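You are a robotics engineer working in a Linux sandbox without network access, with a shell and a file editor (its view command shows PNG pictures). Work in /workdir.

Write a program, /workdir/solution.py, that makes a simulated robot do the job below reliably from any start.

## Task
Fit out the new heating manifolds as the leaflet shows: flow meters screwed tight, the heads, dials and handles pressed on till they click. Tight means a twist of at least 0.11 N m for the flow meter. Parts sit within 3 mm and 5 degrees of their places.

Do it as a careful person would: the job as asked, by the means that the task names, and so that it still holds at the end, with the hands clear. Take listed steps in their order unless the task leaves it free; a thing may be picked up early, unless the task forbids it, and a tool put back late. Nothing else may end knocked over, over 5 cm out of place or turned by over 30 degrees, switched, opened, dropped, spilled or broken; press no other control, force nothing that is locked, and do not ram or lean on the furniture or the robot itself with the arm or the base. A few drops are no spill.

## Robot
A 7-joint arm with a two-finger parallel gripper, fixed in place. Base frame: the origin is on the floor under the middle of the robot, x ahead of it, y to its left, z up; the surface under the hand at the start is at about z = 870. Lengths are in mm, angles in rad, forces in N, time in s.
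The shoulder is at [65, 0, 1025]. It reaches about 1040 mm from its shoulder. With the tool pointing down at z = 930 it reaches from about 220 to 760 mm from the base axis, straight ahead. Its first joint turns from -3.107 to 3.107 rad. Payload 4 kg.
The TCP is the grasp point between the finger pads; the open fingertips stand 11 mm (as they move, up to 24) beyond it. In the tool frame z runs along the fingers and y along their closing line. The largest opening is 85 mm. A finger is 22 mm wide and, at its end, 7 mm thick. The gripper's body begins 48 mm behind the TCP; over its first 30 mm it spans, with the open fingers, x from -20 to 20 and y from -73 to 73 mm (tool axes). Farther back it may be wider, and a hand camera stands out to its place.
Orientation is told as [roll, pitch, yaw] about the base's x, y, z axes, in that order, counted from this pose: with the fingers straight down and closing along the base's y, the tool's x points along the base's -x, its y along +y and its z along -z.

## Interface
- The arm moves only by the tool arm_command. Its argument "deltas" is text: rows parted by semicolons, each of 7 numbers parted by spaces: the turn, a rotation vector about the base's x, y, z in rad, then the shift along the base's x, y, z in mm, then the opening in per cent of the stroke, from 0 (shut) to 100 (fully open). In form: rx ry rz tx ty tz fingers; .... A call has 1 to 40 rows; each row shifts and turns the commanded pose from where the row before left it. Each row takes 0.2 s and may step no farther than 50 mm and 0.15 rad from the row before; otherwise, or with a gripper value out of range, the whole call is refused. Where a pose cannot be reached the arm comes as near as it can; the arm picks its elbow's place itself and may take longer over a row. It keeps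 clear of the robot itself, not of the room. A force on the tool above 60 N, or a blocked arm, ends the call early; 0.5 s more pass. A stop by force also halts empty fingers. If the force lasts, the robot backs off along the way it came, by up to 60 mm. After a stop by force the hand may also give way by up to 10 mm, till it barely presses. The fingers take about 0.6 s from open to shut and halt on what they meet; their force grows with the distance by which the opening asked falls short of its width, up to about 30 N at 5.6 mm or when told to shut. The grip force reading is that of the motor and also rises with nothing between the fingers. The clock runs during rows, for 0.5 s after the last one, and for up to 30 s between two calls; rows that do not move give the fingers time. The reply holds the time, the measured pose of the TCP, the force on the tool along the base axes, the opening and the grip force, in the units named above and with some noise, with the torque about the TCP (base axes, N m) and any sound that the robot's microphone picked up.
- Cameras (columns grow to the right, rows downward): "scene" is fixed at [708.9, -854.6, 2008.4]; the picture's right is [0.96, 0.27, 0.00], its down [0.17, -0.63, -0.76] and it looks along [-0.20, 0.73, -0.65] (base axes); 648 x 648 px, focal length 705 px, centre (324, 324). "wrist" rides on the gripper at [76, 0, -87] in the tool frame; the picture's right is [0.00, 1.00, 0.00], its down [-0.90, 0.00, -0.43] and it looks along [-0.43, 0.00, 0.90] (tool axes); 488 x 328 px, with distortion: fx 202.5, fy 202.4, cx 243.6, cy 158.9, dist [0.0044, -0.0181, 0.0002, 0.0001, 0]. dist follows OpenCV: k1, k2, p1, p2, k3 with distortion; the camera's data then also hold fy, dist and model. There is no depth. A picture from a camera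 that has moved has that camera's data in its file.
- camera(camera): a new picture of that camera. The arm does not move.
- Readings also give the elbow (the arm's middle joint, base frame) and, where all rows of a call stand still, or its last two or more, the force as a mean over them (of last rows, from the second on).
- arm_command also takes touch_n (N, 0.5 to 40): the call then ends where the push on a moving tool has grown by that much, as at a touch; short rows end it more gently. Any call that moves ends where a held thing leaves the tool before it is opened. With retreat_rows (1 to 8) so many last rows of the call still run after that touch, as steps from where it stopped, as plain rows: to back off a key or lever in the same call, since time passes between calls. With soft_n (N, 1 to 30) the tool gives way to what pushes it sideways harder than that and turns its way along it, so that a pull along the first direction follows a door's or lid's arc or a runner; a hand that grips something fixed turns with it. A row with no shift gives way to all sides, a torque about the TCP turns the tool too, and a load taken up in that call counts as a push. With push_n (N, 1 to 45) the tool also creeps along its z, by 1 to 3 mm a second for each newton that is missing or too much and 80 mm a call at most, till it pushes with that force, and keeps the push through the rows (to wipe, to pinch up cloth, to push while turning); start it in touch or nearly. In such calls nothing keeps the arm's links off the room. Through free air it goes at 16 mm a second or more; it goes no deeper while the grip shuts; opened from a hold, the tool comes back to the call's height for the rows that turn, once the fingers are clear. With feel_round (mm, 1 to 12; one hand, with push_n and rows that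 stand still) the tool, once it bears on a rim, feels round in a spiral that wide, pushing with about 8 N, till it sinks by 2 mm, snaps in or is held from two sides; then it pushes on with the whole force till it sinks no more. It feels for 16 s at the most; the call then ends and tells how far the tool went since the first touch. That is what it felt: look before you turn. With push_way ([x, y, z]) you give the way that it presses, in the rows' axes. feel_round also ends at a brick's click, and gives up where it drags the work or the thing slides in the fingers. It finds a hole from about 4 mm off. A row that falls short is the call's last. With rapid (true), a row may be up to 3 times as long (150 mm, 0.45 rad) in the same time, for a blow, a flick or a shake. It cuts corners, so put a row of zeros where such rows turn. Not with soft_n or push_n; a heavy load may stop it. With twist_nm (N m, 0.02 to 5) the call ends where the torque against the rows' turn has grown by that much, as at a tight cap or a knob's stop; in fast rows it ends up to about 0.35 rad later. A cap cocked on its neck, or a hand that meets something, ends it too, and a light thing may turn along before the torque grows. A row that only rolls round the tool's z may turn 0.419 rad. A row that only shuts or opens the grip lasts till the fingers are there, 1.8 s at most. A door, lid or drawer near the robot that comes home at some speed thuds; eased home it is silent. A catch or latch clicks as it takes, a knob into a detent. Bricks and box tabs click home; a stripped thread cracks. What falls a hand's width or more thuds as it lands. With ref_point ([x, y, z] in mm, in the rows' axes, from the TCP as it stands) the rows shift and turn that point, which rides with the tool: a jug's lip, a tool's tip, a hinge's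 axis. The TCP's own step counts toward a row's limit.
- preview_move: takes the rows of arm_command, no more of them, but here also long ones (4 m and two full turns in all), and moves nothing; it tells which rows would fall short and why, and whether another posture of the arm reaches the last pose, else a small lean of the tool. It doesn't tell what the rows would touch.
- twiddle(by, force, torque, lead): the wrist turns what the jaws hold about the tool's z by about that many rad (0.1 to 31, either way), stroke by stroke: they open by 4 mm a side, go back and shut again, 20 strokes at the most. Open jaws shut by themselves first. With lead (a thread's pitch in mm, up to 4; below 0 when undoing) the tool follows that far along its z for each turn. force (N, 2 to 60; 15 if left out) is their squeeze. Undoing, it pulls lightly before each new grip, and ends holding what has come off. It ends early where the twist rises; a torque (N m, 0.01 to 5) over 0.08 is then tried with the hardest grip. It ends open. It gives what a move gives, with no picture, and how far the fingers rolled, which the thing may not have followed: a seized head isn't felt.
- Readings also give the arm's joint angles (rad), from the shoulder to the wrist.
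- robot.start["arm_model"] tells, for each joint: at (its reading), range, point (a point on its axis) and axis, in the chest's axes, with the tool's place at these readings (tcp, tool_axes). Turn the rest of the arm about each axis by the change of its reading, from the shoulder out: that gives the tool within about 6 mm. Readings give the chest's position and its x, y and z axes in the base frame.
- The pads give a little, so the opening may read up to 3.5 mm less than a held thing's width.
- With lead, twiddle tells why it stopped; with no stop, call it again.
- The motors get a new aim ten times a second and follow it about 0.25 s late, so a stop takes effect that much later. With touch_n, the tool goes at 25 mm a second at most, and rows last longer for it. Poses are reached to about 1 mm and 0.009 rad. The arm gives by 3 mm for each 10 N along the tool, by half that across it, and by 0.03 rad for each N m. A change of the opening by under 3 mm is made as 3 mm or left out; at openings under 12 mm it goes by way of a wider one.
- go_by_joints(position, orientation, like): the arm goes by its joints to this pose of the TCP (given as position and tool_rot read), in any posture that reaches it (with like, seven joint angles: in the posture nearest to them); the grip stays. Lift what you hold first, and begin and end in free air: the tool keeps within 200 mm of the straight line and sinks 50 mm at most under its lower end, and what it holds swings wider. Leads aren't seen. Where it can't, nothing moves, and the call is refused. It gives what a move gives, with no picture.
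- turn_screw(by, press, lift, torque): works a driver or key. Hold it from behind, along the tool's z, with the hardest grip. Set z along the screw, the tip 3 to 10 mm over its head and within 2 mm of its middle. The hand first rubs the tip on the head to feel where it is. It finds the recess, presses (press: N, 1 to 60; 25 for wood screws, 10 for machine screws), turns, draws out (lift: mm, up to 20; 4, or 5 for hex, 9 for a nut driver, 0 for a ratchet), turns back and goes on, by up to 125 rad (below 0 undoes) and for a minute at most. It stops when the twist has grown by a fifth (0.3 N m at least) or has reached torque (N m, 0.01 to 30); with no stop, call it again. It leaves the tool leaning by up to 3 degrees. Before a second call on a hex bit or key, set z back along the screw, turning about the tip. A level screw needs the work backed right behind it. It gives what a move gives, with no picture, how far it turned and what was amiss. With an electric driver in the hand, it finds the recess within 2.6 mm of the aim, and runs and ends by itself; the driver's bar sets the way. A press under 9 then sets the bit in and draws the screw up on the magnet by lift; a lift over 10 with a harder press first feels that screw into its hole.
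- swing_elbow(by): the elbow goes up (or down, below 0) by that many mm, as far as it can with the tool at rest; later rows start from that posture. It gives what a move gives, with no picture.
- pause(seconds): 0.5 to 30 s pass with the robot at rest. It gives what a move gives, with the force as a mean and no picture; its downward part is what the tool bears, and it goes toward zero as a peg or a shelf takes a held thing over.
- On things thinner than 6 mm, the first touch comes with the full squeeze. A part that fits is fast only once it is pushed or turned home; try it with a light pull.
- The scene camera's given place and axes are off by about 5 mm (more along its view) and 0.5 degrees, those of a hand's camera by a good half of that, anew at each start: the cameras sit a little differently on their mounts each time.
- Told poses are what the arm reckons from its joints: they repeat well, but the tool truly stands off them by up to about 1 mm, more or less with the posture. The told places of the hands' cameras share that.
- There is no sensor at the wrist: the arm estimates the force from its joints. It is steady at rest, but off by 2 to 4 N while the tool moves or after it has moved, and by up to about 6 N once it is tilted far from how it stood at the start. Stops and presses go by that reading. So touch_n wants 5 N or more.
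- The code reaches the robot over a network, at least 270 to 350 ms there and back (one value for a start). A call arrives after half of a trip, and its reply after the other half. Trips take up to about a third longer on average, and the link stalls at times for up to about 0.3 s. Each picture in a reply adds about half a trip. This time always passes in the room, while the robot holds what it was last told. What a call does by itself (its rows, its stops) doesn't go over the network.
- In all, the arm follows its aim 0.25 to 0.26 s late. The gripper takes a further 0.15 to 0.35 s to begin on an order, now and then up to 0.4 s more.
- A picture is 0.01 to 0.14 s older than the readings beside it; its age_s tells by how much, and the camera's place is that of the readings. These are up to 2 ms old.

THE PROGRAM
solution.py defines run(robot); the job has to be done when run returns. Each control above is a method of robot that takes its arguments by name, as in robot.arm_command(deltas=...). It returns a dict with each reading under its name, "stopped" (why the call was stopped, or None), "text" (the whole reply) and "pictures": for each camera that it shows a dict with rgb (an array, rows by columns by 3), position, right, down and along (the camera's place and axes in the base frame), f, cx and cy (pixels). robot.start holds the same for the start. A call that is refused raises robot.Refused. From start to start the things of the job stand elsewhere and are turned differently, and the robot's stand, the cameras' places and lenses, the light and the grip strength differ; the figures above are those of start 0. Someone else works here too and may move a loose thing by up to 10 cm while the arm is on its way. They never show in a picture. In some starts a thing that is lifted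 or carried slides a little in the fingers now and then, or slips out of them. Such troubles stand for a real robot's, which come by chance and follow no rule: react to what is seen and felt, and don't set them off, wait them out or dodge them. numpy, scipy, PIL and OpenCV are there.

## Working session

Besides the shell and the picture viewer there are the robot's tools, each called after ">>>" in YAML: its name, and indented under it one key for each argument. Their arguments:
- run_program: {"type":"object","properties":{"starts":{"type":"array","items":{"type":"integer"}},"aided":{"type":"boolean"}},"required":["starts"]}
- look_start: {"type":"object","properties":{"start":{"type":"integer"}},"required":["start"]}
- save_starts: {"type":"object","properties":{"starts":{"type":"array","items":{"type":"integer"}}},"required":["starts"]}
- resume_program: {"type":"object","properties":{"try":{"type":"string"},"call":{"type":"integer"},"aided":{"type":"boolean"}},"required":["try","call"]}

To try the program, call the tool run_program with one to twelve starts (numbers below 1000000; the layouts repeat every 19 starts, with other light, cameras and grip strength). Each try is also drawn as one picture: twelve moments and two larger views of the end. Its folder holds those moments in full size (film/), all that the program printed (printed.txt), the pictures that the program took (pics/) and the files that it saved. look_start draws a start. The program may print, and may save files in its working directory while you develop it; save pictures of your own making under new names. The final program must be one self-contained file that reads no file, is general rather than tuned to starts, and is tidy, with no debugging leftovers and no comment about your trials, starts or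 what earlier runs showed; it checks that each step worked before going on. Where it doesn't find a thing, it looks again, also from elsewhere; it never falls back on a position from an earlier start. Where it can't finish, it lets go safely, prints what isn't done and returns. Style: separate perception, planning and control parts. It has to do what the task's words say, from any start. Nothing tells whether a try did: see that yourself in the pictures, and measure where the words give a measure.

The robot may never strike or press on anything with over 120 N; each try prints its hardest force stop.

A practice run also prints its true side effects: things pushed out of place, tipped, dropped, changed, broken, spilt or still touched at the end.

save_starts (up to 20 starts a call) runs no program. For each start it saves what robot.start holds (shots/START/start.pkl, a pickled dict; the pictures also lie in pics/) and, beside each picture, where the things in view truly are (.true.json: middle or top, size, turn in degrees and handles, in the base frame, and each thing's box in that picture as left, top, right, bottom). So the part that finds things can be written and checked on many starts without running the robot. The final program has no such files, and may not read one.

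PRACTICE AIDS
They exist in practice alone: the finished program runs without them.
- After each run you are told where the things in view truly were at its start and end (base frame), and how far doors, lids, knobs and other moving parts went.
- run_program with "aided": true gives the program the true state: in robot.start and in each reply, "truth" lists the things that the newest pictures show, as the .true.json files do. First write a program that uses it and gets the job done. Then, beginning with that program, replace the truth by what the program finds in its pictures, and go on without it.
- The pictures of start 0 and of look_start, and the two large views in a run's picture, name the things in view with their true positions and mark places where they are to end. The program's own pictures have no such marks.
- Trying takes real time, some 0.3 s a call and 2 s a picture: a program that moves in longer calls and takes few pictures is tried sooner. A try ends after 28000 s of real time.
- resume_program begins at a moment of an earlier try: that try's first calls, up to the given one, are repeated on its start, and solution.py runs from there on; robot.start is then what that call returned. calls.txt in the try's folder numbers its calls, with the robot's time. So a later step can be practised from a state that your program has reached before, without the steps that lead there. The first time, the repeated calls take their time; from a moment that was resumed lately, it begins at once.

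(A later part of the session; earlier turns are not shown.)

>>> run_program:
  starts: [222,223,224,225,226,227,228,229]

```text
start 222: the program ran to its end; ended at 1999 s after 732 calls; force stops 0; side effects: none; picture: runs/030_start222/film.png
truly, at the start (base frame, mm): valve insert middle [590.0, 131.0, 888.0], turned -1.0 degrees; valve insert middle [476.0, 319.0, 888.0], turned 18.0 degrees; valve insert middle [276.0, 198.0, 888.0], turned 65.0 degrees; valve insert middle [493.0, 398.0, 888.0], turned 119.0 degrees; flow meter middle [509.0, 68.0, 883.0], turned 139.0 degrees; valve head middle [303.0, -343.0, 890.0], turned -170.0 degrees; flow meter middle [529.0, 280.0, 883.0], turned -84.0 degrees; valve head middle [366.0, -503.0, 890.0], turned 158.0 degrees; flow meter middle [312.0, 382.0, 883.0], turned 136.0 degrees; valve head middle [567.0, -505.0, 890.0], turned -41.0 degrees; flow meter middle [552.0, 112.0, 883.0], turned 11.0 degrees; valve head middle [489.0, -148.0, 890.0], turned 75.0 degrees; dial thermometer middle [418.0, 154.0, 883.0], turned -21.0 degrees; wing handle middle [454.0, -316.0, 878.0], turned 56.0 degrees; dial thermometer middle [333.0, 320.0, 895.0], turned -90.0 degrees; wing handle middle [346.0, -579.0, 878.0], turned -159.0 degrees
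truly, at the end (base frame, mm): flow meter middle [342.0, -85.0, 967.0], turned 152.0 degrees; valve head middle [426.0, -210.0, 964.0], turned 135.0 degrees; flow meter middle [342.0, -135.0, 967.0], turned 64.0 degrees; valve head middle [426.0, -160.0, 964.0], turned -5.0 degrees; flow meter middle [342.0, -35.0, 967.0], turned -1.0 degrees; valve head middle [426.0, -110.0, 964.0], turned -37.0 degrees; flow meter middle [342.0, -185.0, 967.0], turned -42.0 degrees; valve head middle [426.0, -60.0, 964.0], turned 131.0 degrees; dial thermometer middle [342.0, 23.0, 946.0], turned -139.0 degrees; wing handle middle [342.0, 88.0, 950.0], turned 91.0 degrees; dial thermometer middle [426.0, 23.0, 946.0], turned 8.0 degrees; wing handle middle [426.0, 88.0, 950.0], turned 90.0 degrees; beech dowel middle [731.0, -21.0, 1133.0], turned -94.0 degrees; brackets drawer middle [746.0, 4.0, 1063.0], slid to 0.0 (shut 0.0, open 160.0); dowels drawer middle [746.0, 4.0, 1145.0], slid to 0.0 (shut 0.0, open 160.0); nickel bars drawer middle [746.0, 181.0, 1063.0], slid to 0.0 (shut 0.0, open 160.0)
truly, parts that move: brackets drawer slides from 0 (shut) to 160 (open) mm: 0 at the start, 0 to 0 on the way, 0 at the end; dowels drawer slides from 0 (shut) to 160 (open) mm: 0 at the start, 0 to 0 on the way, 0 at the end; nickel bars drawer slides from 0 (shut) to 160 (open) mm: 0 at the start, 0 to 0 on the way, 0 at the end
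All parts are fitted.

start 223: the program ran to its end; ended at 2046 s after 774 calls; force stops 0; side effects: none; picture: runs/030_start223/film.png
truly, at the start (base frame, mm): valve insert middle [445.0, 561.0, 888.0], turned -31.0 degrees; valve insert middle [328.0, 171.0, 888.0], turned -149.0 degrees; valve insert middle [667.0, 201.0, 888.0], turned -17.0 degrees; valve insert middle [591.0, 142.0, 888.0], turned 174.0 degrees; flow meter middle [508.0, 297.0, 883.0], turned 165.0 degrees; valve head middle [343.0, -180.0, 890.0], turned 149.0 degrees; flow meter middle [538.0, 108.0, 883.0], turned 10.0 degrees; valve head middle [364.0, -342.0, 890.0], turned 75.0 degrees; flow meter middle [426.0, 28.0, 895.0], turned 87.0 degrees; valve head middle [440.0, -173.0, 890.0], turned -30.0 degrees; flow meter middle [539.0, 409.0, 883.0], turned 63.0 degrees; valve head middle [444.0, -272.0, 890.0], turned -89.0 degrees; dial thermometer middle [336.0, 277.0, 886.0], turned -112.0 degrees; wing handle middle [525.0, -253.0, 878.0], turned -10.0 degrees; dial thermometer middle [367.0, 590.0, 886.0], turned 109.0 degrees; wing handle middle [459.0, -414.0, 878.0], turned -97.0 degrees
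truly, at the end (base frame, mm): flow meter middle [392.0, 65.0, 967.0], turned 126.0 degrees; valve head middle [476.0, 40.0, 964.0], turned -36.0 degrees; flow meter middle [392.0, 115.0, 967.0], turned 137.0 degrees; valve head middle [476.0, -10.0, 964.0], turned 125.0 degrees; flow meter middle [392.0, -35.0, 967.0], turned -41.0 degrees; valve head middle [476.0, 90.0, 964.0], turned -11.0 degrees; flow meter middle [392.0, 15.0, 967.0], turned 27.0 degrees; valve head middle [476.0, -60.0, 964.0], turned 136.0 degrees; dial thermometer middle [392.0, 173.0, 946.0], turned -16.0 degrees; wing handle middle [392.0, 238.0, 950.0], turned 90.0 degrees; dial thermometer middle [476.0, 173.0, 946.0], turned 110.0 degrees; wing handle middle [476.0, 238.0, 950.0], turned 90.0 degrees; brackets drawer middle [796.0, 154.0, 1063.0], slid to 0.0 (shut 0.0, open 160.0); dowels drawer middle [796.0, 154.0, 1145.0], slid to 0.0 (shut 0.0, open 160.0); coach screws drawer middle [796.0, 154.0, 981.0], slid to 0.0 (shut 0.0, open 160.0); nickel bars drawer middle [796.0, 331.0, 1063.0], slid to 0.0 (shut 0.0, open 160.0)
truly, parts that move: brackets drawer slides from 0 (shut) to 160 (open) mm: 0 at the start, 0 to 0 on the way, 0 at the end; dowels drawer slides from 0 (shut) to 160 (open) mm: 0 at the start, 0 to 0 on the way, 0 at the end; coach screws drawer slides from 0 (shut) to 160 (open) mm: 0 at the start, 0 to 0 on the way, 0 at the end; nickel bars drawer slides from 0 (shut) to 160 (open) mm: 0 at the start, 0 to 0 on the way, 0 at the end
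All parts are fitted.

start 224: the program ran to its end; ended at 2032 s after 765 calls; force stops 0; side effects: none; picture: runs/030_start224/film.png
truly, at the start (base frame, mm): valve insert middle [383.0, 403.0, 888.0], turned 81.0 degrees; valve insert middle [692.0, 145.0, 888.0], turned 55.0 degrees; valve insert middle [396.0, 451.0, 888.0], turned -138.0 degrees; valve insert middle [390.0, 188.0, 888.0], turned 119.0 degrees; flow meter middle [590.0, 321.0, 883.0], turned -79.0 degrees; valve head middle [485.0, -397.0, 890.0], turned -15.0 degrees; flow meter middle [464.0, 434.0, 883.0], turned -111.0 degrees; valve head middle [678.0, -85.0, 890.0], turned 13.0 degrees; flow meter middle [544.0, 421.0, 883.0], turned -156.0 degrees; valve head middle [456.0, -523.0, 890.0], turned 123.0 degrees; flow meter middle [588.0, 193.0, 883.0], turned 125.0 degrees; valve head middle [596.0, -121.0, 890.0], turned 6.0 degrees; dial thermometer middle [380.0, 302.0, 883.0], turned -98.0 degrees; wing handle middle [663.0, -201.0, 878.0], turned -18.0 degrees; dial thermometer middle [607.0, 249.0, 886.0], turned 5.0 degrees; wing handle middle [583.0, -476.0, 878.0], turned -70.0 degrees
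truly, at the end (base frame, mm): flow meter middle [442.0, -35.0, 967.0], turned 163.0 degrees; valve head middle [526.0, -110.0, 964.0], turned -15.0 degrees; flow meter middle [442.0, -135.0, 967.0], turned 146.0 degrees; valve head middle [526.0, -60.0, 964.0], turned 25.0 degrees; flow meter middle [442.0, -85.0, 967.0], turned 15.0 degrees; valve head middle [526.0, -160.0, 964.0], turned -52.0 degrees; flow meter middle [442.0, 15.0, 967.0], turned 113.0 degrees; valve head middle [526.0, -10.0, 964.0], turned 125.0 degrees; dial thermometer middle [442.0, 73.0, 946.0], turned 122.0 degrees; wing handle middle [442.0, 138.0, 950.0], turned 90.0 degrees; dial thermometer middle [526.0, 73.0, 946.0], turned -86.0 degrees; wing handle middle [526.0, 138.0, 950.0], turned -90.0 degrees; brackets drawer middle [846.0, 54.0, 1063.0], slid to 0.0 (shut 0.0, open 160.0); dowels drawer middle [846.0, 54.0, 1145.0], slid to 0.0 (shut 0.0, open 160.0); coach screws drawer middle [846.0, 54.0, 981.0], slid to 0.0 (shut 0.0, open 160.0); beech dowel middle [863.0, 25.0, 1133.0], turned -77.0 degrees
truly, parts that move: brackets drawer slides from 0 (shut) to 160 (open) mm: 0 at the start, 0 to 0 on the way, 0 at the end; dowels drawer slides from 0 (shut) to 160 (open) mm: 0 at the start, 0 to 0 on the way, 0 at the end; coach screws drawer slides from 0 (shut) to 160 (open) mm: 0 at the start, 0 to 0 on the way, 0 at the end
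All parts are fitted.

start 225: the program ran to its end; ended at 2345 s after 900 calls; force stops 0; side effects: none; picture: runs/030_start225/film.png
truly, at the start (base frame, mm): valve insert middle [659.0, 288.0, 888.0], turned -12.0 degrees; valve insert middle [452.0, 248.0, 888.0], turned -116.0 degrees; valve insert middle [335.0, 87.0, 888.0], turned 34.0 degrees; valve insert middle [558.0, 304.0, 888.0], turned 9.0 degrees; flow meter middle [328.0, 343.0, 883.0], turned -82.0 degrees; valve head middle [370.0, -294.0, 890.0], turned 141.0 degrees; flow meter middle [567.0, 120.0, 883.0], turned 178.0 degrees; valve head middle [608.0, -416.0, 890.0], turned -155.0 degrees; flow meter middle [529.0, 31.0, 887.0], turned 25.0 degrees; valve head middle [571.0, -87.0, 890.0], turned -152.0 degrees; flow meter middle [430.0, 141.0, 895.0], turned 97.0 degrees; valve head middle [531.0, -312.0, 890.0], turned 15.0 degrees; dial thermometer middle [340.0, 465.0, 883.0], turned 41.0 degrees; wing handle middle [475.0, -222.0, 878.0], turned -131.0 degrees; dial thermometer middle [322.0, 181.0, 890.0], turned -90.0 degrees; wing handle middle [476.0, -407.0, 878.0], turned 172.0 degrees
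truly, at the end (base frame, mm): flow meter middle [392.0, -85.0, 967.0], turned 96.0 degrees; valve head middle [476.0, -10.0, 964.0], turned -57.0 degrees; flow meter middle [392.0, -35.0, 967.0], turned 87.0 degrees; valve head middle [476.0, -60.0, 964.0], turned -70.0 degrees; flow meter middle [392.0, 65.0, 967.0], turned -17.0 degrees; valve head middle [476.0, -110.0, 964.0], turned -51.0 degrees; flow meter middle [392.0, 15.0, 967.0], turned -176.0 degrees; valve head middle [476.0, 40.0, 964.0], turned 49.0 degrees; dial thermometer middle [392.0, 123.0, 946.0], turned 180.0 degrees; wing handle middle [392.0, 188.0, 950.0], turned 90.0 degrees; dial thermometer middle [476.0, 123.0, 946.0], turned -105.0 degrees; wing handle middle [476.0, 188.0, 950.0], turned 90.0 degrees; nickel bars drawer middle [796.0, 281.0, 1063.0], slid to 0.0 (shut 0.0, open 160.0); brass pulls drawer middle [796.0, 281.0, 1145.0], slid to 0.0 (shut 0.0, open 160.0); brackets drawer middle [796.0, 104.0, 1063.0], slid to 0.0 (shut 0.0, open 160.0); dowels drawer middle [796.0, 104.0, 1145.0], slid to 0.0 (shut 0.0, open 160.0)
truly, parts that move: nickel bars drawer slides from 0 (shut) to 160 (open) mm: 0 at the start, 0 to 0 on the way, 0 at the end; brass pulls drawer slides from 0 (shut) to 160 (open) mm: 0 at the start, 0 to 0 on the way, 0 at the end; brackets drawer slides from 0 (shut) to 160 (open) mm: 0 at the start, 0 to 0 on the way, 0 at the end; dowels drawer slides from 0 (shut) to 160 (open) mm: 0 at the start, 0 to 0 on the way, 0 at the end
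All parts are fitted.

start 226: the program ran to its end; ended at 2400 s after 968 calls; force stops 0; side effects: none; picture: runs/030_start226/film.png
truly, at the start (base frame, mm): valve insert middle [667.0, -49.0, 888.0], turned -31.0 degrees; valve insert middle [384.0, 49.0, 888.0], turned -124.0 degrees; valve insert middle [376.0, 145.0, 888.0], turned -126.0 degrees; valve insert middle [712.0, 55.0, 888.0], turned -145.0 degrees; flow meter middle [478.0, -12.0, 895.0], turned -101.0 degrees; valve head middle [384.0, -356.0, 890.0], turned 115.0 degrees; flow meter middle [601.0, -85.0, 883.0], turned -99.0 degrees; valve head middle [650.0, -264.0, 890.0], turned -147.0 degrees; flow meter middle [595.0, 2.0, 883.0], turned -54.0 degrees; valve head middle [487.0, -565.0, 890.0], turned -12.0 degrees; flow meter middle [548.0, 322.0, 883.0], turned 7.0 degrees; valve head middle [531.0, -371.0, 890.0], turned 72.0 degrees; dial thermometer middle [663.0, 158.0, 886.0], turned -150.0 degrees; wing handle middle [583.0, -525.0, 878.0], turned 58.0 degrees; dial thermometer middle [390.0, 364.0, 886.0], turned -97.0 degrees; wing handle middle [422.0, -494.0, 878.0], turned 174.0 degrees
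truly, at the end (base frame, mm): flow meter middle [442.0, -235.0, 967.0], turned 141.0 degrees; valve head middle [526.0, -160.0, 964.0], turned 72.0 degrees; flow meter middle [442.0, -85.0, 967.0], turned -118.0 degrees; valve head middle [526.0, -260.0, 964.0], turned 142.0 degrees; flow meter middle [442.0, -135.0, 967.0], turned -166.0 degrees; valve head middle [526.0, -210.0, 964.0], turned 13.0 degrees; flow meter middle [442.0, -185.0, 967.0], turned -106.0 degrees; valve head middle [526.0, -110.0, 964.0], turned -93.0 degrees; dial thermometer middle [442.0, -27.0, 946.0], turned -49.0 degrees; wing handle middle [442.0, 38.0, 950.0], turned 90.0 degrees; dial thermometer middle [526.0, -27.0, 946.0], turned -19.0 degrees; wing handle middle [526.0, 38.0, 950.0], turned 90.0 degrees; brackets drawer middle [846.0, -46.0, 1063.0], slid to 0.0 (shut 0.0, open 160.0); dowels drawer middle [846.0, -46.0, 1145.0], slid to 0.0 (shut 0.0, open 160.0); coach screws drawer middle [846.0, -46.0, 981.0], slid to 0.0 (shut 0.0, open 160.0); blocks drawer middle [846.0, -182.0, 1063.0], slid to 0.0 (shut 0.0, open 160.0)
truly, parts that move: nickel bars drawer slides from 0 (shut) to 160 (open) mm: 0 at the start, 0 to 0 on the way, 0 at the end; brackets drawer slides from 0 (shut) to 160 (open) mm: 0 at the start, 0 to 0 on the way, 0 at the end; mirror plates drawer slides from 0 (shut) to 160 (open) mm: 0 at the start, 0 to 0 on the way, 0 at the end; inserts drawer slides from 0 (shut) to 160 (open) mm: 0 at the start, 0 to 0 on the way, 0 at the end; wedges drawer slides from 0 (shut) to 160 (open) mm: 0 at the start, 0 to 0 on the way, 0 at the end; top bolts drawer slides from 0 (shut) to 160 (open) mm: 0 at the start, 0 to 0 on the way, 0 at the end; mending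 drawer slides from 0 (shut) to 160 (open) mm: 0 at the start, 0 to 0 on the way, 0 at the end; washers drawer slides from 0 (shut) to 160 (open) mm: 0 at the start, 0 to 0 on the way, 0 at the end
All parts are fitted.

start 227: the program ran to its end; ended at 2125 s after 801 calls; force stops 0; side effects: none; picture: runs/030_start227/film.png
truly, at the start (base frame, mm): valve insert middle [284.0, 83.0, 888.0], turned -154.0 degrees; valve insert middle [428.0, 148.0, 888.0], turned -149.0 degrees; valve insert middle [585.0, -12.0, 888.0], turned -170.0 degrees; valve insert middle [284.0, 141.0, 888.0], turned 101.0 degrees; flow meter middle [520.0, -9.0, 883.0], turned 30.0 degrees; valve head middle [258.0, -53.0, 890.0], turned 174.0 degrees; flow meter middle [504.0, 299.0, 883.0], turned 42.0 degrees; valve head middle [343.0, -510.0, 890.0], turned 168.0 degrees; flow meter middle [483.0, -83.0, 883.0], turned -22.0 degrees; valve head middle [555.0, -245.0, 890.0], turned -92.0 degrees; flow meter middle [500.0, 48.0, 883.0], turned 96.0 degrees; valve head middle [386.0, -610.0, 890.0], turned 7.0 degrees; dial thermometer middle [332.0, 460.0, 886.0], turned 72.0 degrees; wing handle middle [611.0, -381.0, 878.0], turned -113.0 degrees; dial thermometer middle [437.0, 416.0, 887.0], turned 80.0 degrees; wing handle middle [422.0, -359.0, 878.0], turned 121.0 degrees
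truly, at the end (base frame, mm): flow meter middle [342.0, -135.0, 967.0], turned 5.0 degrees; valve head middle [426.0, -60.0, 964.0], turned -50.0 degrees; flow meter middle [342.0, -185.0, 967.0], turned -39.0 degrees; valve head middle [426.0, -110.0, 964.0], turned -69.0 degrees; flow meter middle [342.0, -35.0, 967.0], turned -51.0 degrees; valve head middle [426.0, -160.0, 964.0], turned 146.0 degrees; flow meter middle [342.0, -85.0, 967.0], turned 46.0 degrees; valve head middle [426.0, -210.0, 964.0], turned 179.0 degrees; dial thermometer middle [342.0, 23.0, 946.0], turned 97.0 degrees; wing handle middle [342.0, 88.0, 950.0], turned 90.0 degrees; dial thermometer middle [426.0, 23.0, 946.0], turned 133.0 degrees; wing handle middle [426.0, 88.0, 950.0], turned 90.0 degrees; brackets drawer middle [746.0, 4.0, 1063.0], slid to 0.0 (shut 0.0, open 160.0); dowels drawer middle [746.0, 4.0, 1145.0], slid to 0.0 (shut 0.0, open 160.0); nickel bars drawer middle [746.0, 181.0, 1063.0], slid to 0.0 (shut 0.0, open 160.0); brass pulls drawer middle [746.0, 181.0, 1145.0], slid to 0.0 (shut 0.0, open 160.0)
truly, parts that move: brackets drawer slides from 0 (shut) to 160 (open) mm: 0 at the start, 0 to 0 on the way, 0 at the end; dowels drawer slides from 0 (shut) to 160 (open) mm: 0 at the start, 0 to 0 on the way, 0 at the end; nickel bars drawer slides from 0 (shut) to 160 (open) mm: 0 at the start, 0 to 0 on the way, 0 at the end; brass pulls drawer slides from 0 (shut) to 160 (open) mm: 0 at the start, 0 to 0 on the way, 0 at the end
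All parts are fitted.

start 228: the program ran to its end; ended at 2536 s after 978 calls; force stops 0; side effects: none; picture: runs/030_start228/film.png
truly, at the start (base frame, mm): valve insert middle [292.0, 478.0, 888.0], turned 49.0 degrees; valve insert middle [146.0, 354.0, 888.0], turned -173.0 degrees; valve insert middle [-51.0, 535.0, 888.0], turned -155.0 degrees; valve insert middle [-30.0, 510.0, 881.0], turned 36.0 degrees; flow meter middle [238.0, 302.0, 895.0], turned 149.0 degrees; valve head middle [629.0, -11.0, 890.0], turned 9.0 degrees; flow meter middle [190.0, 396.0, 883.0], turned 149.0 degrees; valve head middle [600.0, 171.0, 890.0], turned 51.0 degrees; flow meter middle [226.0, 505.0, 883.0], turned 142.0 degrees; valve head middle [680.0, 77.0, 890.0], turned 174.0 degrees; flow meter middle [332.0, 425.0, 883.0], turned 19.0 degrees; valve head middle [511.0, 326.0, 890.0], turned -133.0 degrees; dial thermometer middle [11.0, 589.0, 886.0], turned -47.0 degrees; wing handle middle [703.0, -171.0, 878.0], turned 109.0 degrees; dial thermometer middle [102.0, 582.0, 886.0], turned -70.0 degrees; wing handle middle [786.0, 69.0, 878.0], turned -126.0 degrees
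truly, at the end (base frame, mm): flow meter middle [373.0, 111.0, 967.0], turned 137.0 degrees; valve head middle [344.0, 259.0, 964.0], turned -156.0 degrees; flow meter middle [337.0, 146.0, 967.0], turned 33.0 degrees; valve head middle [414.0, 188.0, 964.0], turned -134.0 degrees; flow meter middle [267.0, 217.0, 967.0], turned 126.0 degrees; valve head middle [379.0, 224.0, 964.0], turned -42.0 degrees; flow meter middle [302.0, 182.0, 967.0], turned 68.0 degrees; valve head middle [450.0, 153.0, 963.0], turned -17.0 degrees; dial thermometer middle [226.0, 258.0, 946.0], turned -127.0 degrees; wing handle middle [180.0, 304.0, 950.0], turned 135.0 degrees; dial thermometer middle [285.0, 318.0, 946.0], turned -44.0 degrees; wing handle middle [239.0, 363.0, 950.0], turned 135.0 degrees; nickel bars drawer middle [399.0, 655.0, 1063.0], slid to 0.0 (shut 0.0, open 160.0); brass pulls drawer middle [399.0, 655.0, 1145.0], slid to 0.0 (shut 0.0, open 160.0); brackets drawer middle [524.0, 530.0, 1063.0], slid to 0.0 (shut 0.0, open 160.0); dowels drawer middle [524.0, 530.0, 1145.0], slid to 0.0 (shut 0.0, open 160.0)
truly, parts that move: washers drawer slides from 0 (shut) to 160 (open) mm: 0 at the start, 0 to 0 on the way, 0 at the end; nickel bars drawer slides from 0 (shut) to 160 (open) mm: 0 at the start, 0 to 0 on the way, 0 at the end; mending drawer slides from 0 (shut) to 160 (open) mm: 0 at the start, 0 to 0 on the way, 0 at the end; mirror plates drawer slides from 0 (shut) to 160 (open) mm: 0 at the start, 0 to 0 on the way, 0 at the end; inserts drawer slides from 0 (shut) to 160 (open) mm: 0 at the start, 0 to 0 on the way, 0 at the end; keys drawer slides from 0 (shut) to 160 (open) mm: -0 at the start, -0 to -0 on the way, -0 at the end; coach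 screws drawer slides from 0 (shut) to 160 (open) mm: 0 at the start, 0 to 0 on the way, 0 at the end; brackets drawer slides from 0 (shut) to 160 (open) mm: 0 at the start, 0 to 0 on the way, 0 at the end
All parts are fitted.

start 229: the program ran to its end; ended at 2377 s after 907 calls; force stops 0; side effects: none; picture: runs/030_start229/film.png
truly, at the start (base frame, mm): valve insert middle [430.0, 189.0, 888.0], turned 83.0 degrees; valve insert middle [653.0, -65.0, 888.0], turned -166.0 degrees; valve insert middle [425.0, -41.0, 888.0], turned 156.0 degrees; valve insert middle [508.0, 364.0, 888.0], turned -81.0 degrees; flow meter middle [689.0, 103.0, 883.0], turned 162.0 degrees; valve head middle [598.0, -433.0, 890.0], turned -116.0 degrees; flow meter middle [643.0, 231.0, 883.0], turned -140.0 degrees; valve head middle [474.0, -605.0, 890.0], turned -48.0 degrees; flow meter middle [620.0, 95.0, 883.0], turned 82.0 degrees; valve head middle [464.0, -364.0, 890.0], turned 149.0 degrees; flow meter middle [652.0, 185.0, 883.0], turned 159.0 degrees; valve head middle [510.0, -506.0, 890.0], turned -88.0 degrees; dial thermometer middle [574.0, 306.0, 894.0], turned -128.0 degrees; wing handle middle [709.0, -486.0, 878.0], turned 141.0 degrees; dial thermometer middle [533.0, 60.0, 898.0], turned 160.0 degrees; wing handle middle [602.0, -673.0, 878.0], turned 124.0 degrees
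truly, at the end (base frame, mm): flow meter middle [492.0, -185.0, 967.0], turned 121.0 degrees; valve head middle [576.0, -161.0, 964.0], turned -31.0 degrees; flow meter middle [492.0, -85.0, 967.0], turned 141.0 degrees; valve head middle [576.0, -110.0, 964.0], turned 13.0 degrees; flow meter middle [492.0, -235.0, 967.0], turned 50.0 degrees; valve head middle [576.0, -260.0, 964.0], turned 139.0 degrees; flow meter middle [492.0, -135.0, 967.0], turned -88.0 degrees; valve head middle [576.0, -210.0, 964.0], turned 161.0 degrees; dial thermometer middle [492.0, -27.0, 946.0], turned 71.0 degrees; wing handle middle [492.0, 38.0, 950.0], turned -90.0 degrees; dial thermometer middle [576.0, -27.0, 946.0], turned 168.0 degrees; wing handle middle [576.0, 38.0, 950.0], turned 90.0 degrees; brackets drawer middle [896.0, -46.0, 1063.0], slid to 0.0 (shut 0.0, open 160.0); dowels drawer middle [896.0, -46.0, 1145.0], slid to 0.0 (shut 0.0, open 160.0); coach screws drawer middle [896.0, -46.0, 981.0], slid to 0.0 (shut 0.0, open 160.0); nickel bars drawer middle [896.0, 131.0, 1063.0], slid to 0.0 (shut 0.0, open 160.0)
truly, parts that move: brackets drawer slides from 0 (shut) to 160 (open) mm: 0 at the start, 0 to 0 on the way, 0 at the end; dowels drawer slides from 0 (shut) to 160 (open) mm: 0 at the start, 0 to 0 on the way, 0 at the end; coach screws drawer slides from 0 (shut) to 160 (open) mm: 0 at the start, 0 to 0 on the way, 0 at the end; nickel bars drawer slides from 0 (shut) to 160 (open) mm: 0 at the start, 0 to 0 on the way, 0 at the end
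All parts are fitted.
```

```bash
cd /workdir; ls runs/030_start222 | head; grep "TROUBLE\|MOVED\|ROUND\|SEARCH\|NONE\|SHOVE\|SHORT\|NOLOW\|ROUGH\|TRAWL\|NOGRASP\|CRASH\|END\|THUMB\|FELT" runs/030_start*/trace.txt | cut -c15-220
```

```text
calls.txt
film
film.png
log.pkl
pics
printed.txt
solution.py
trace.txt
222/trace.txt:154 357s   FELT : it sank and bears again, or is h 
222/trace.txt:595 1710s   FELT : it sank and bears again, or is h snap
222/trace.txt:732 1998s END cpu 68 []
223/trace.txt:144 337s plan meter[-9,-153,27] t99 m0.90  ROUGH0.0 c19.8 w66/76 sl91 lean9 -> flat91 [126, -123] 1.6s
223/trace.txt:202 474s   FELT : it sank and bears again, or is h 
223/trace.txt:774 2046s END cpu 82 []
224/trace.txt:452 1189s plan meter[68,351,14] t98 m0.90  ROUGH0.1 c14.2 w27/44 sl101 lean2 -> flat101 [175, 68] 1.0s
224/trace.txt:636 1770s   FELT : it sank and bears again, or is h snap
224/trace.txt:723 1948s   TROUBLE in advance Slip the part slipped out of the fingers at [131, -291, 72] ['carry', 'ferry']
224/trace.txt:728 1956s   ROUND red handle  red handle[116,-347,15] t0 m0.66
224/trace.txt:765 2032s END cpu 75 []
225/trace.txt:197 467s   TROUBLE in advance Slip the part slipped out of the fingers at [217, 167, 64] ['take', 'grasp']
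225/trace.txt:204 481s   ROUND valve insert  insert[124,182,20] t0 m0.85; insert[-100,-36,20] t0 m0.69; insert[223,164,20] t0 m0.97
225/trace.txt:243 579s   FELT : it sank and bears again, or is h 
225/trace.txt:646 1722s   TROUBLE in advance Slip the part slipped out of the fingers at [117, -34, 72] ['carry', 'ferry']
225/trace.txt:653 1738s   ROUND flow meter  meter[181,0,14] t98 m0.92
225/trace.txt:813 2160s   inhand MOVED [-0.8  0.2  8.9] [-0.  7.  0.] 
225/trace.txt:837 2210s   TROUBLE in advance Slip the part slipped out of the fingers at [59, -430, 78] ['carry', 'ferry']
225/trace.txt:843 2220s   ROUND red handle  red handle[-3,-427,12] t180 m0.87
225/trace.txt:858 2254s   TROUBLE in advance Slip the part slipped out of the fingers at [103, -429, 85] ['carry', 'ferry']
225/trace.txt:863 2264s   ROUND red handle  red handle[94,-463,16] t0 m0.81
225/trace.txt:900 2344s END cpu 87 []
226/trace.txt:120 286s plan meter[-4,25,27] t98 m0.86  ROUGH1.1 c16.3 w38/54 sl123 lean26 -> flat123 [174, -125] 1.1s
226/trace.txt:152 361s   TROUBLE in advance Slip the part slipped out of the fingers at [122, 8, 76] ['take', 'grasp']
226/trace.txt:157 369s   ROUND flow meter  meter[56,347,15] t99 m0.89; meter[-29,227,37] t0 m0.92; meter[161,-66,15] t98 m0.83; meter[119,14,15] t99 m0.95
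226/trace.txt:210 474s   TROUBLE in advance Slip the part slipped out of the fingers at [169, -22, 88] ['carry', 'ferry']
226/trace.txt:216 484s   ROUND valve insert  insert[-100,76,21] t0 m0.74; insert[-108,172,21] t0 m0.74; insert[148,-8,12] t90 m0.79
226/trace.txt:286 624s   NOLOW
226/trace.txt:293 643s   FELT : it sank and bears again, or is h 
226/trace.txt:402 846s   TROUBLE in advance Slip the part slipped out of the fingers at [166, -236, 81] ['take', 'grasp']
226/trace.txt:408 859s   ROUND valve head  head[161,-250,21] t90 m0.81
226/trace.txt:566 1364s   TROUBLE in advance Slip the part slipped out of the fingers at [167, 70, 74] ['take', 'grasp']
226/trace.txt:572 1376s   ROUND flow meter  meter[162,-135,15] t99 m0.85; meter[175,49,15] t98 m0.87
226/trace.txt:762 1990s   FELT : it sank and bears again, or is h snap
226/trace.txt:786 2041s   FELT : it sank and bears again, or is h snap
226/trace.txt:830 2137s   FELT : it sank and bears again, or is h snap
226/trace.txt:867 2210s   TROUBLE in advance Slip the part slipped out of the fingers at [45, -429, 61] ['carry', 'ferry']
226/trace.txt:874 2221s   ROUND red handle  red handle[71,-414,9] t90 m0.88
226/trace.txt:904 2273s   TROUBLE in advance Slip the part slipped out of the fingers at [65, -411, 57] ['take', 'grasp']
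226/trace.txt:909 2282s   ROUND red handle  red handle[68,-415,9] t90 m0.88
226/trace.txt:968 2400s END cpu 93 []
227/trace.txt:148 360s   TROUBLE in advance Trouble the valve head is not where it was at [-58, 72, 131] []
227/trace.txt:643 1798s   FELT : it sank and bears again, or is h 
227/trace.txt:801 2125s END cpu 76 []
228/trace.txt:49 132s plan meter[40,125,15] t98 m0.85  ROUGH1.0 c15.7 w38/54 sl118 lean20 -> flat109 [173, -57] 2.4s
228/trace.txt:74 186s plan meter[1,13,27] t99 m0.90  ROUGH0.0 c14.3 w67/84 sl92 lean10 -> flat92 [125, -235] 1.7s
228/trace.txt:169 417s   TROUBLE in advance Slip the part slipped out of the fingers at [-45, 363, 65] ['take', 'grasp']
228/trace.txt:174 425s   ROUND valve insert  insert[-44,367,12] t79 m0.74
228/trace.txt:466 1057s   FELT : it sank and bears again, or is h snap
228/trace.txt:540 1318s   TROUBLE in advance Slip the part slipped out of the fingers at [157, 142, 78] ['carry', 'ferry']
228/trace.txt:545 1327s   ROUND flow meter  meter[150,-68,15] t98 m0.77; meter[58,-420,15] t98 m0.74; meter[171,118,15] t99 m0.92
228/trace.txt:630 1598s   TROUBLE in advance Slip the part slipped out of the fingers at [151, -174, 73] ['take', 'grasp']
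228/trace.txt:636 1610s   ROUND flow meter  meter[58,-420,15] t98 m0.74; meter[154,-156,15] t98 m0.81
228/trace.txt:708 1863s   FELT : it sank and bears again, or is h 
228/trace.txt:758 2071s   FELT : it sank and bears again, or is h snap
228/trace.txt:780 2113s   FELT : it sank and bears again, or is h snap
228/trace.txt:799 2148s   TROUBLE in advance Slip the part slipped out of the fingers at [216, -532, 66] ['take', 'grasp']
228/trace.txt:806 2164s   ROUND blue handle  blue handle[216,-504,8] t90 m0.96
228/trace.txt:870 2299s   FELT : it sank and bears again, or is h 
228/trace.txt:978 2536s END cpu 105 []
229/trace.txt:184 427s   TROUBLE in advance Slip the part slipped out of the fingers at [86, -230, 120] ['carry', 'ferry']
229/trace.txt:189 435s   ROUND valve insert  insert[128,-220,10] t90 m0.71
229/trace.txt:204 473s   TROUBLE in advance Slip the part slipped out of the fingers at [161, -114, 72] ['carry', 'ferry']
229/trace.txt:209 483s   ROUND valve insert  insert[164,-125,11] t79 m0.80
229/trace.txt:266 623s   TROUBLE in advance Slip the part slipped out of the fingers at [132, -120, 86] ['carry', 'ferry']
229/trace.txt:271 632s   ROUND valve head  head[-59,-578,19] t90 m0.91; head[63,-407,19] t90 m0.86; head[-24,-480,19] t90 m0.85; head[159,-280,19] t90 m0.82
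229/trace.txt:471 1070s   TROUBLE in advance Slip the part slipped out of the fingers at [82, 73, 114] ['carry', 'ferry']
229/trace.txt:477 1081s   ROUND flow meter  meter[126,209,14] t99 m0.91; meter[116,264,14] t98 m0.94; meter[164,128,14] t98 m0.91; meter[223,-1,14] t98 m0.89
229/trace.txt:702 1935s   FELT : it sank and bears again, or is h snap
229/trace.txt:731 2004s   FELT : it sank and bears again, or is h snap
229/trace.txt:907 2376s END cpu 91 []
```

View /workdir/runs/030_start228/film.png

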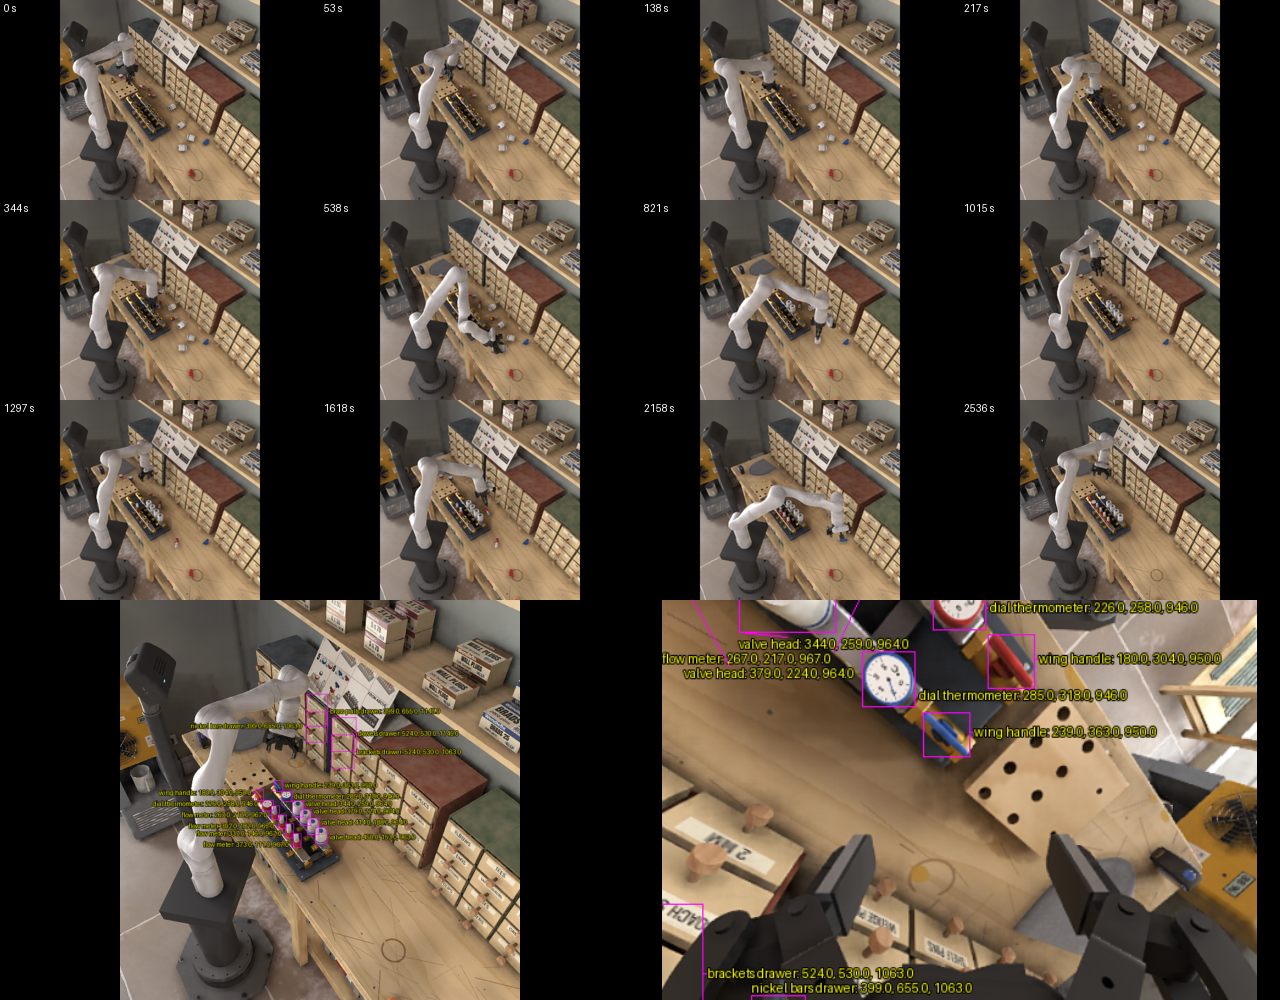

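View /workdir/dev/leaf0.png

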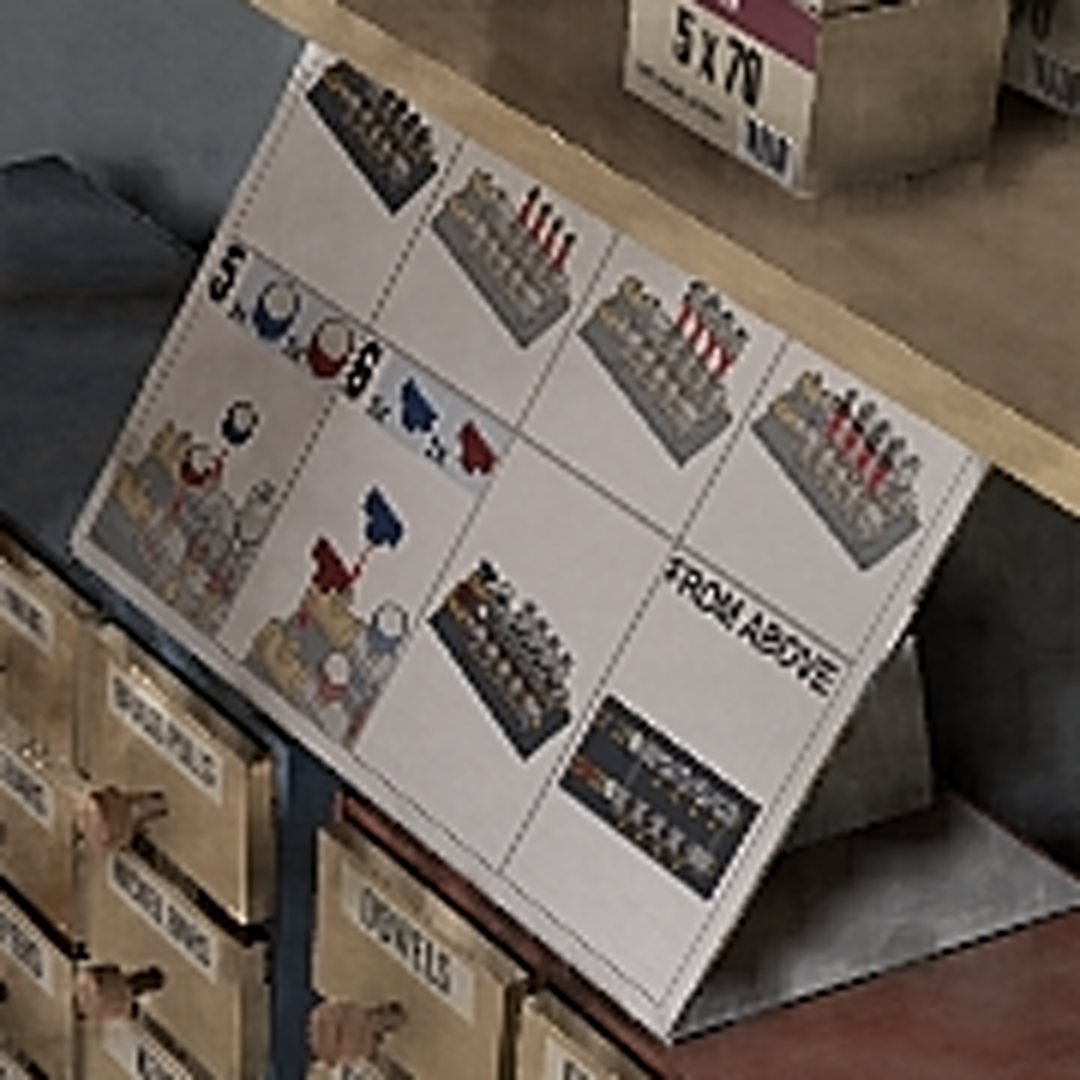

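```bash
cd /workdir/dev; cat src/c_view.py; cat droptest.py; cat nk2.py; cat L.py
```

```text
# =============================================================================
# Perception: pictures
# =============================================================================

def ramp(value, low, high):
    return np.clip((value - low) / (high - low), 0, 1)


def peak(before, at, after):
    """Where, from the middle one, the parabola through three values has its top."""
    return np.clip(0.5 * (after - before) / np.maximum(2 * at - before - after, 1e-9), -0.5, 0.5)


@dataclass(frozen=True)
class Lens:
    """Takes points in a camera's own frame to pixels, and pixels to rays."""
    focal: tuple
    centre: tuple
    distortion: tuple
    size: tuple

    def bend(self, flat):
        k1, k2, p1, p2, k3 = self.distortion
        x, y = flat[..., 0], flat[..., 1]
        r = np.minimum(x * x + y * y, 2.5)
        gain = 1 + r * (k1 + r * (k2 + r * k3))
        return np.stack([x * gain + 2 * p1 * x * y + p2 * (r + 2 * x * x),
                         y * gain + p1 * (r + 2 * y * y) + 2 * p2 * x * y], -1)

    def project(self, points):
        flat = points[..., :2] / np.maximum(points[..., 2:], 1.0)
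        return self.bend(np.clip(flat, -4, 4)) * self.focal + self.centre

    def rays(self, pixels):
        seen = (np.asarray(pixels, float) - self.centre) / self.focal
        flat = seen.copy()
        for _ in range(5):
            flat += seen - self.bend(flat)
        return unit(np.concatenate([flat, np.ones_like(flat[..., :1])], -1))


@lru_cache(maxsize=2)
def all_rays(lens):
    return lens.rays(np.dstack(np.meshgrid(*map(np.arange, lens.size[::-1]))))


# How much a pixel looks like a material (0 to 1), from its redness, yellowness and
# brightness against the wood. The last one serves to find holes.
LOOKS = {
    'red': lambda red, yellow, light: ramp(red - 0.5 * yellow, 0.3, 0.65),
    'blue': lambda red, yellow, light: ramp(-red - yellow, 0.58, 0.88),
    'white': lambda red, yellow, light: (
        ramp(-yellow - 0.5 * red, 0.08, 0.2) * ramp(-red - yellow, 0.75, 0.55) * ramp(red, 0.2, 0.05)
        * (ramp(light, -1.6, -1.1) + ramp(light, -0.9, -0.5)) / 2),
    'brass': lambda red, yellow, light: (
        ramp(yellow + 0.25 * np.minimum(light, 0.3), 0.11, 0.32) * ramp(red - 0.5 * yellow, 0.18, 0.05)),
    'dim brass': lambda red, yellow, light: ramp(yellow, -0.05, 0.2) * ramp(red - 0.5 * yellow, 0.25, 0.1),
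    'dark': lambda red, yellow, light: ramp(light, -0.5, -1.0) * ramp(yellow, 0.0, -0.15),
    'shade': lambda red, yellow, light: (
        ramp(light, -0.5, -0.9) * ramp(yellow, 0.0, -0.12) * ramp(red, 0.25, 0.1)
        * (0.6 + 0.4 * ramp(light, -1.9, -1.5))),
    'gloom': lambda red, yellow, light: 0.7 * ramp(light, -1.1, -1.6),
    'wood': lambda red, yellow, light: ramp(np.abs(yellow), 0.2, 0.1) * ramp(np.abs(red), 0.18, 0.1),
    'rosy': lambda red, yellow, light: np.clip(red - 0.3 * yellow, -0.01, 0.15) * (red < 0.35),
    'hollow': lambda red, yellow, light: ramp(
        cv2.medianBlur(np.uint8(light * 50 + 180), 31) / np.float32(50) - 3.6 - light, 0.3, 0.9),
    'light': lambda red, yellow, light: np.maximum(light, -1.2)}


class View:
    """A picture with its camera. The tool's pose and the opening are given for the hand's camera."""

    def __init__(self, picture, tool=None, opening=None, correction=np.eye(4)):
        self.rgb = np.asarray(picture['rgb'])
        axes = np.array([picture['right'], picture['down'], picture['along']], float).T
        self.told = pose(picture['position'], Rotation.from_matrix(axes).as_matrix())
        self.lens = Lens((picture['f'], picture.get('fy', picture['f'])), (picture['cx'], picture['cy']),
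                         tuple(picture.get('dist', np.zeros(5))), self.rgb.shape[:2])
        self.tool, self.opening = tool, opening
        self.layers = {}
        self.correct(correction)

    def correct(self, correction):
        """Allows for the way in which the camera really sits on its mount."""
        self.pose = self.told @ correction
        self.eye = self.pose[:3, 3]

    def project(self, points, camera=None):
        camera = self.pose if camera is None else camera
        return self.lens.project((points - camera[:3, 3]) @ camera[:3, :3])

    def rays(self, pixels):
        return self.lens.rays(pixels) @ self.pose[:3, :3].T

    def scale(self, points):
        """Pixels per mm at these points."""
        return self.lens.focal[0] / np.maximum((points - self.eye) @ self.pose[:3, 2], 1.0)

    @staticmethod
    def read(image, pixels):
        """Interpolated values of an image; zero outside of it."""
        flat = pixels.reshape(-1, 2).astype(np.float32)
        padded = np.pad(flat, ((0, -len(flat) % 512 if len(flat) else 512), (0, 0)))
        values = cv2.remap(image, padded.reshape(-1, 512, 2), None, cv2.INTER_LINEAR)
        values = values.reshape((-1,) + image.shape[2:])[:len(flat)]
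        return values.reshape(pixels.shape[:-1] + image.shape[2:])

    def render(self, solids):
        """For each pixel, the distance to and the number of the solid seen (-1 for none)."""
        size = self.lens.size
        depth, number = np.full(size, np.inf, np.float32), np.full(size, -1)
        for i, solid in enumerate(moved(solids, inverse(self.pose))):
            points = solid.outline()
            ahead = points[:, 2] > 5
            if ahead.any():
                pixels = self.lens.project(points) if ahead.all() else np.array([(0, 0), size[::-1]])
                left, top = np.maximum(pixels.min(0) - 2, 0).astype(int)
                right, bottom = np.maximum(pixels.max(0) + 3, 0).astype(int)
                window = np.s_[top:bottom, left:right]
                entry = solid.entry(np.zeros(3), all_rays(self.lens)[window])
                number[window][entry < depth[window]] = i
                depth[window] = np.minimum(depth[window], entry)
        return depth, number

    @cached_property
    def hand(self):
        """The solids of the hand that can get into the picture."""
        if self.tool is None:
            return []
        pads, linkage = finger_solids(self.opening)
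        return moved(pads + linkage + HAND_BODY[:2], self.tool)

    @cached_property
    def open_sight(self):
        """One where the hand leaves the view free."""
        sight = np.ones(self.lens.size, np.uint8)
        for solid in self.hand:
            hull = cv2.convexHull(np.round(self.project(solid.outline())).astype(np.int32))
            cv2.fillConvexPoly(sight, hull, 0)
        return cv2.erode(sight, np.ones((5, 5)), borderValue=0)

    @cached_property
    def smooth(self):
        return cv2.GaussianBlur(self.rgb.astype(np.float32), (0, 0), 0.6)

    def tints(self):
        """Redness, yellowness and brightness as log ratios, counted from those of the wood."""
        red, green, blue = np.log(self.smooth + 4).transpose(2, 0, 1)
        tints = np.stack([red - green, green - blue, red])
        wood = (np.abs(tints[0] - 0.28) < 0.2) & (np.abs(tints[1] - 0.38) < 0.22) & (red > 4)
        usual = np.median(tints[:, wood], 1) if wood.mean() > 0.03 else np.array([0.2, 0.3, 4.9])
        return tints - usual.astype(np.float32)[:, None, None]

    def layer(self, name):
        if name not in self.layers:
            if name == 'gleam':
                layer = np.log(np.clip(self.smooth[..., 0] - self.smooth[..., 2], 15, 110))
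            else:
                layer = LOOKS[name](*self.tints())
            self.layers[name] = layer.astype(np.float32)
        return self.layers[name]

    @cached_property
    def paints(self):
        tints = self.tints()
        shares = {paint: LOOKS[paint](*tints) for paint in PAINTS}
        shares['white'] = np.maximum(shares['white'], ramp(self.smooth.min(-1), 200, 225))
        return np.dstack(list(shares.values())).astype(np.float32)


def mosaic(views, name, points):
    """The mean of a layer at points in space, and in how many pictures each point is."""
    total, count = 0, 0.0
    for view in views:
        pixels = view.project(points)
        sight = view.read(view.open_sight, pixels)
        total, count = total + sight * view.read(view.layer(name), pixels), count + sight
    return (total / (count + 0.3)).astype(np.float32), count
_ferry = Pilot.ferry
_drops = {}
def _dropping_ferry(self, posture, path):
    """Practice only: lets parts go over the manifolds."""
    arm, site = self.arm, self.router.site
    Mi = inverse(site.manifold); end = apply(Mi, path[2][:3, 3])
    rng = _drops.setdefault('rng', np.random.default_rng(int(abs(site.manifold[0, 3]) * 1e4) % 100000))
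    key = (int(np.sign(end[0])), int(round(end[1] / 25)), int(self.arm.opening // 10))
    onseat = abs(end[0]) < 62 and -260 < end[1] < 90 and end[2] > 75
    n = _drops[key] = _drops.get(key, 0) + 1
    if onseat and rng.uniform() < (0.7 if n == 1 else 0.2 if n == 2 else 0):
        way = self.router.low_way((arm.tool, path[1]), (arm.joints, posture), self.points)
        if way is not None:
            p = apply(Mi, way[:, :3, 3]); over = np.flatnonzero((np.abs(p[:, 0]) < 80) & (p[:, 1] > -300) & (p[:, 1] < 105) & (p[:, 2] > 100))
            arm.reach(way[0]); width = arm.opening
            if rng.uniform() < 0.4 or len(over) < 2:
                arm.reach(*way); arm.reach(shifted(path[1], Z * rng.uniform(0, 25)))
                arm.holding = False; arm.asked = width + 4; arm.hold(3)
            else:
                i = max(int(rng.choice(over)) - 2, 1); arm.reach(*way[:i])
                arm.holding = False; arm.asked = width + 4; arm.glide(*way[i - 1:i + 4])
            raise Slip('PRACTICE DROP')
    _ferry(self, posture, path)
Pilot.ferry = _dropping_ferry
Job.TRIES = 12
from L import *
from collections import defaultdict
cases=pickle.load(open('nooks.pkl','rb'))
def bases():
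    if not os.path.exists('bases.pkl'):
        out=[]
        for tag in ('26_1','26_2','26_3','26_6','26_7','26_8','26_9','26_10'):
            L=Log(tag); out.append(({k:v for k,v in L.start.items() if k not in('pictures','truth')},L.sites[0][2]))
        pickle.dump(out,open('bases.pkl','wb'))
    return pickle.load(open('bases.pkl','rb'))
B=bases(); kins=[Kinematics(b[0]) for b in B]
def case(i):
    name,n,T=cases[i]; kin=kins[i%len(B)]; site=site_of(B[i%len(B)][1]); site.parts=[]
    for seat in site.seats[:n]:
        p=Part(seat.kind,seat.pose,1,True); site.parts.append(p); seat.part=p
    part=Part(K[name],site.manifold@T,0.9); site.parts.append(part)
    seat=next(s for s in site.seats if s.kind is part.kind and s.part is None)
    return Planner(kin,site,Router(kin,site)),part,seat
if __name__=='__main__':
    res=defaultdict(list); t=time.time()
    for i in eval(sys.argv[1]) if len(sys.argv)>1 else range(len(cases)):
        pl,part,seat=case(i); k=pl.pick(part,seat)
        res[part.kind.name].append('%d:%s'%(i,'N' if k is None else '%.0f'%k.cost+('r%.0f'%k.grip.cost if k.grip.rough else '')))
    for name,r in res.items(): print(name,sum('N' in x for x in r),'/',len(r),' '.join(r))
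    print(time.time()-t)
from data import *
import os,time
K={k.name:k for k in STOCK}
def run_dir(tag):
    tag=str(tag)
    if '_' in tag:
        a,b=tag.split('_'); return f'/workdir/runs/{int(a):03d}_start{b}'
    return sorted(glob.glob(f'/workdir/runs/*_start{tag}'))[-1]
def stream(tag):
    f=open(run_dir(tag)+'/log.pkl','rb'); out=[]
    while True:
        try: out.append(pickle.load(f))
        except Exception: return out
def site_of(d):
    s=Site(); s.manifold,s.bench,s.block,s.bare=d['M'],d['bench'],d['block'],d['bare']
    s.clutter=[Solid(p,h,True,'any') for p,h in d['clutter']]
    if 'knobs' in d: s.knobs=[Solid(p,h,False,'any') for p,h in d['knobs']]
    s.parts=[Part(K[n],T,m,f) for n,T,m,f in d['parts']]; s.seats=seats_on(s.manifold)
    for seat,i in zip(s.seats,d.get('seats',[])): seat.part=None if i is None else s.parts[i]
    return s
class Log:
    def __init__(s,tag):
        s.items=stream(tag); s.start=s.items[0][2]; s.pics={}; s.calls={}; s.sites=[]; s.inhand=[]; n=0; last=s.start; s.correction=np.eye(4)
        for name,kw,r in s.items[1:]:
            if name=='site': s.sites.append((n,kw,r)); s.correction=r['correction']; continue
            if name=='inhand': s.inhand.append((n,kw,r)); continue
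            n+=1; s.calls[n]=(name,kw,r)
            if isinstance(r,str): continue
            if 'grip_width' in r: last=r
            if name=='camera' and kw['camera']=='wrist': s.pics[n]=(r['pictures']['wrist'],tool_of(last),min(85,max(0,last['grip_width'])))
    def view(s,n): return View(*s.pics[n],s.correction)
    def site(s,n): return site_of([r for m,kw,r in s.sites if m<=n][-1])
    def show(s,a,b):
        M=inverse(s.sites[0][2]['M'])
        for n in range(a,b+1):
            name,kw,r=s.calls[n]
            k={x:y for x,y in kw.items() if x not in('deltas','like','position','orientation','push_way')}
            if isinstance(r,str) or name=='camera': print(n,name,r if isinstance(r,str) else ''); continue
            T=M@tool_of(r); extra={x:y for x,y in r.items() if y and x not in ('time','position','tool_rot','ft_force','torque','grip_width','finger_force','joint angles','elbow','chest position','chest axes','text','pictures','mean force','truth')}
            print(n,name[:6],k,T[:3,3].round(1),'z',T[:3,2].round(2),'F',r['ft_force'],'w',r['grip_width'],str(extra)[:150])
```

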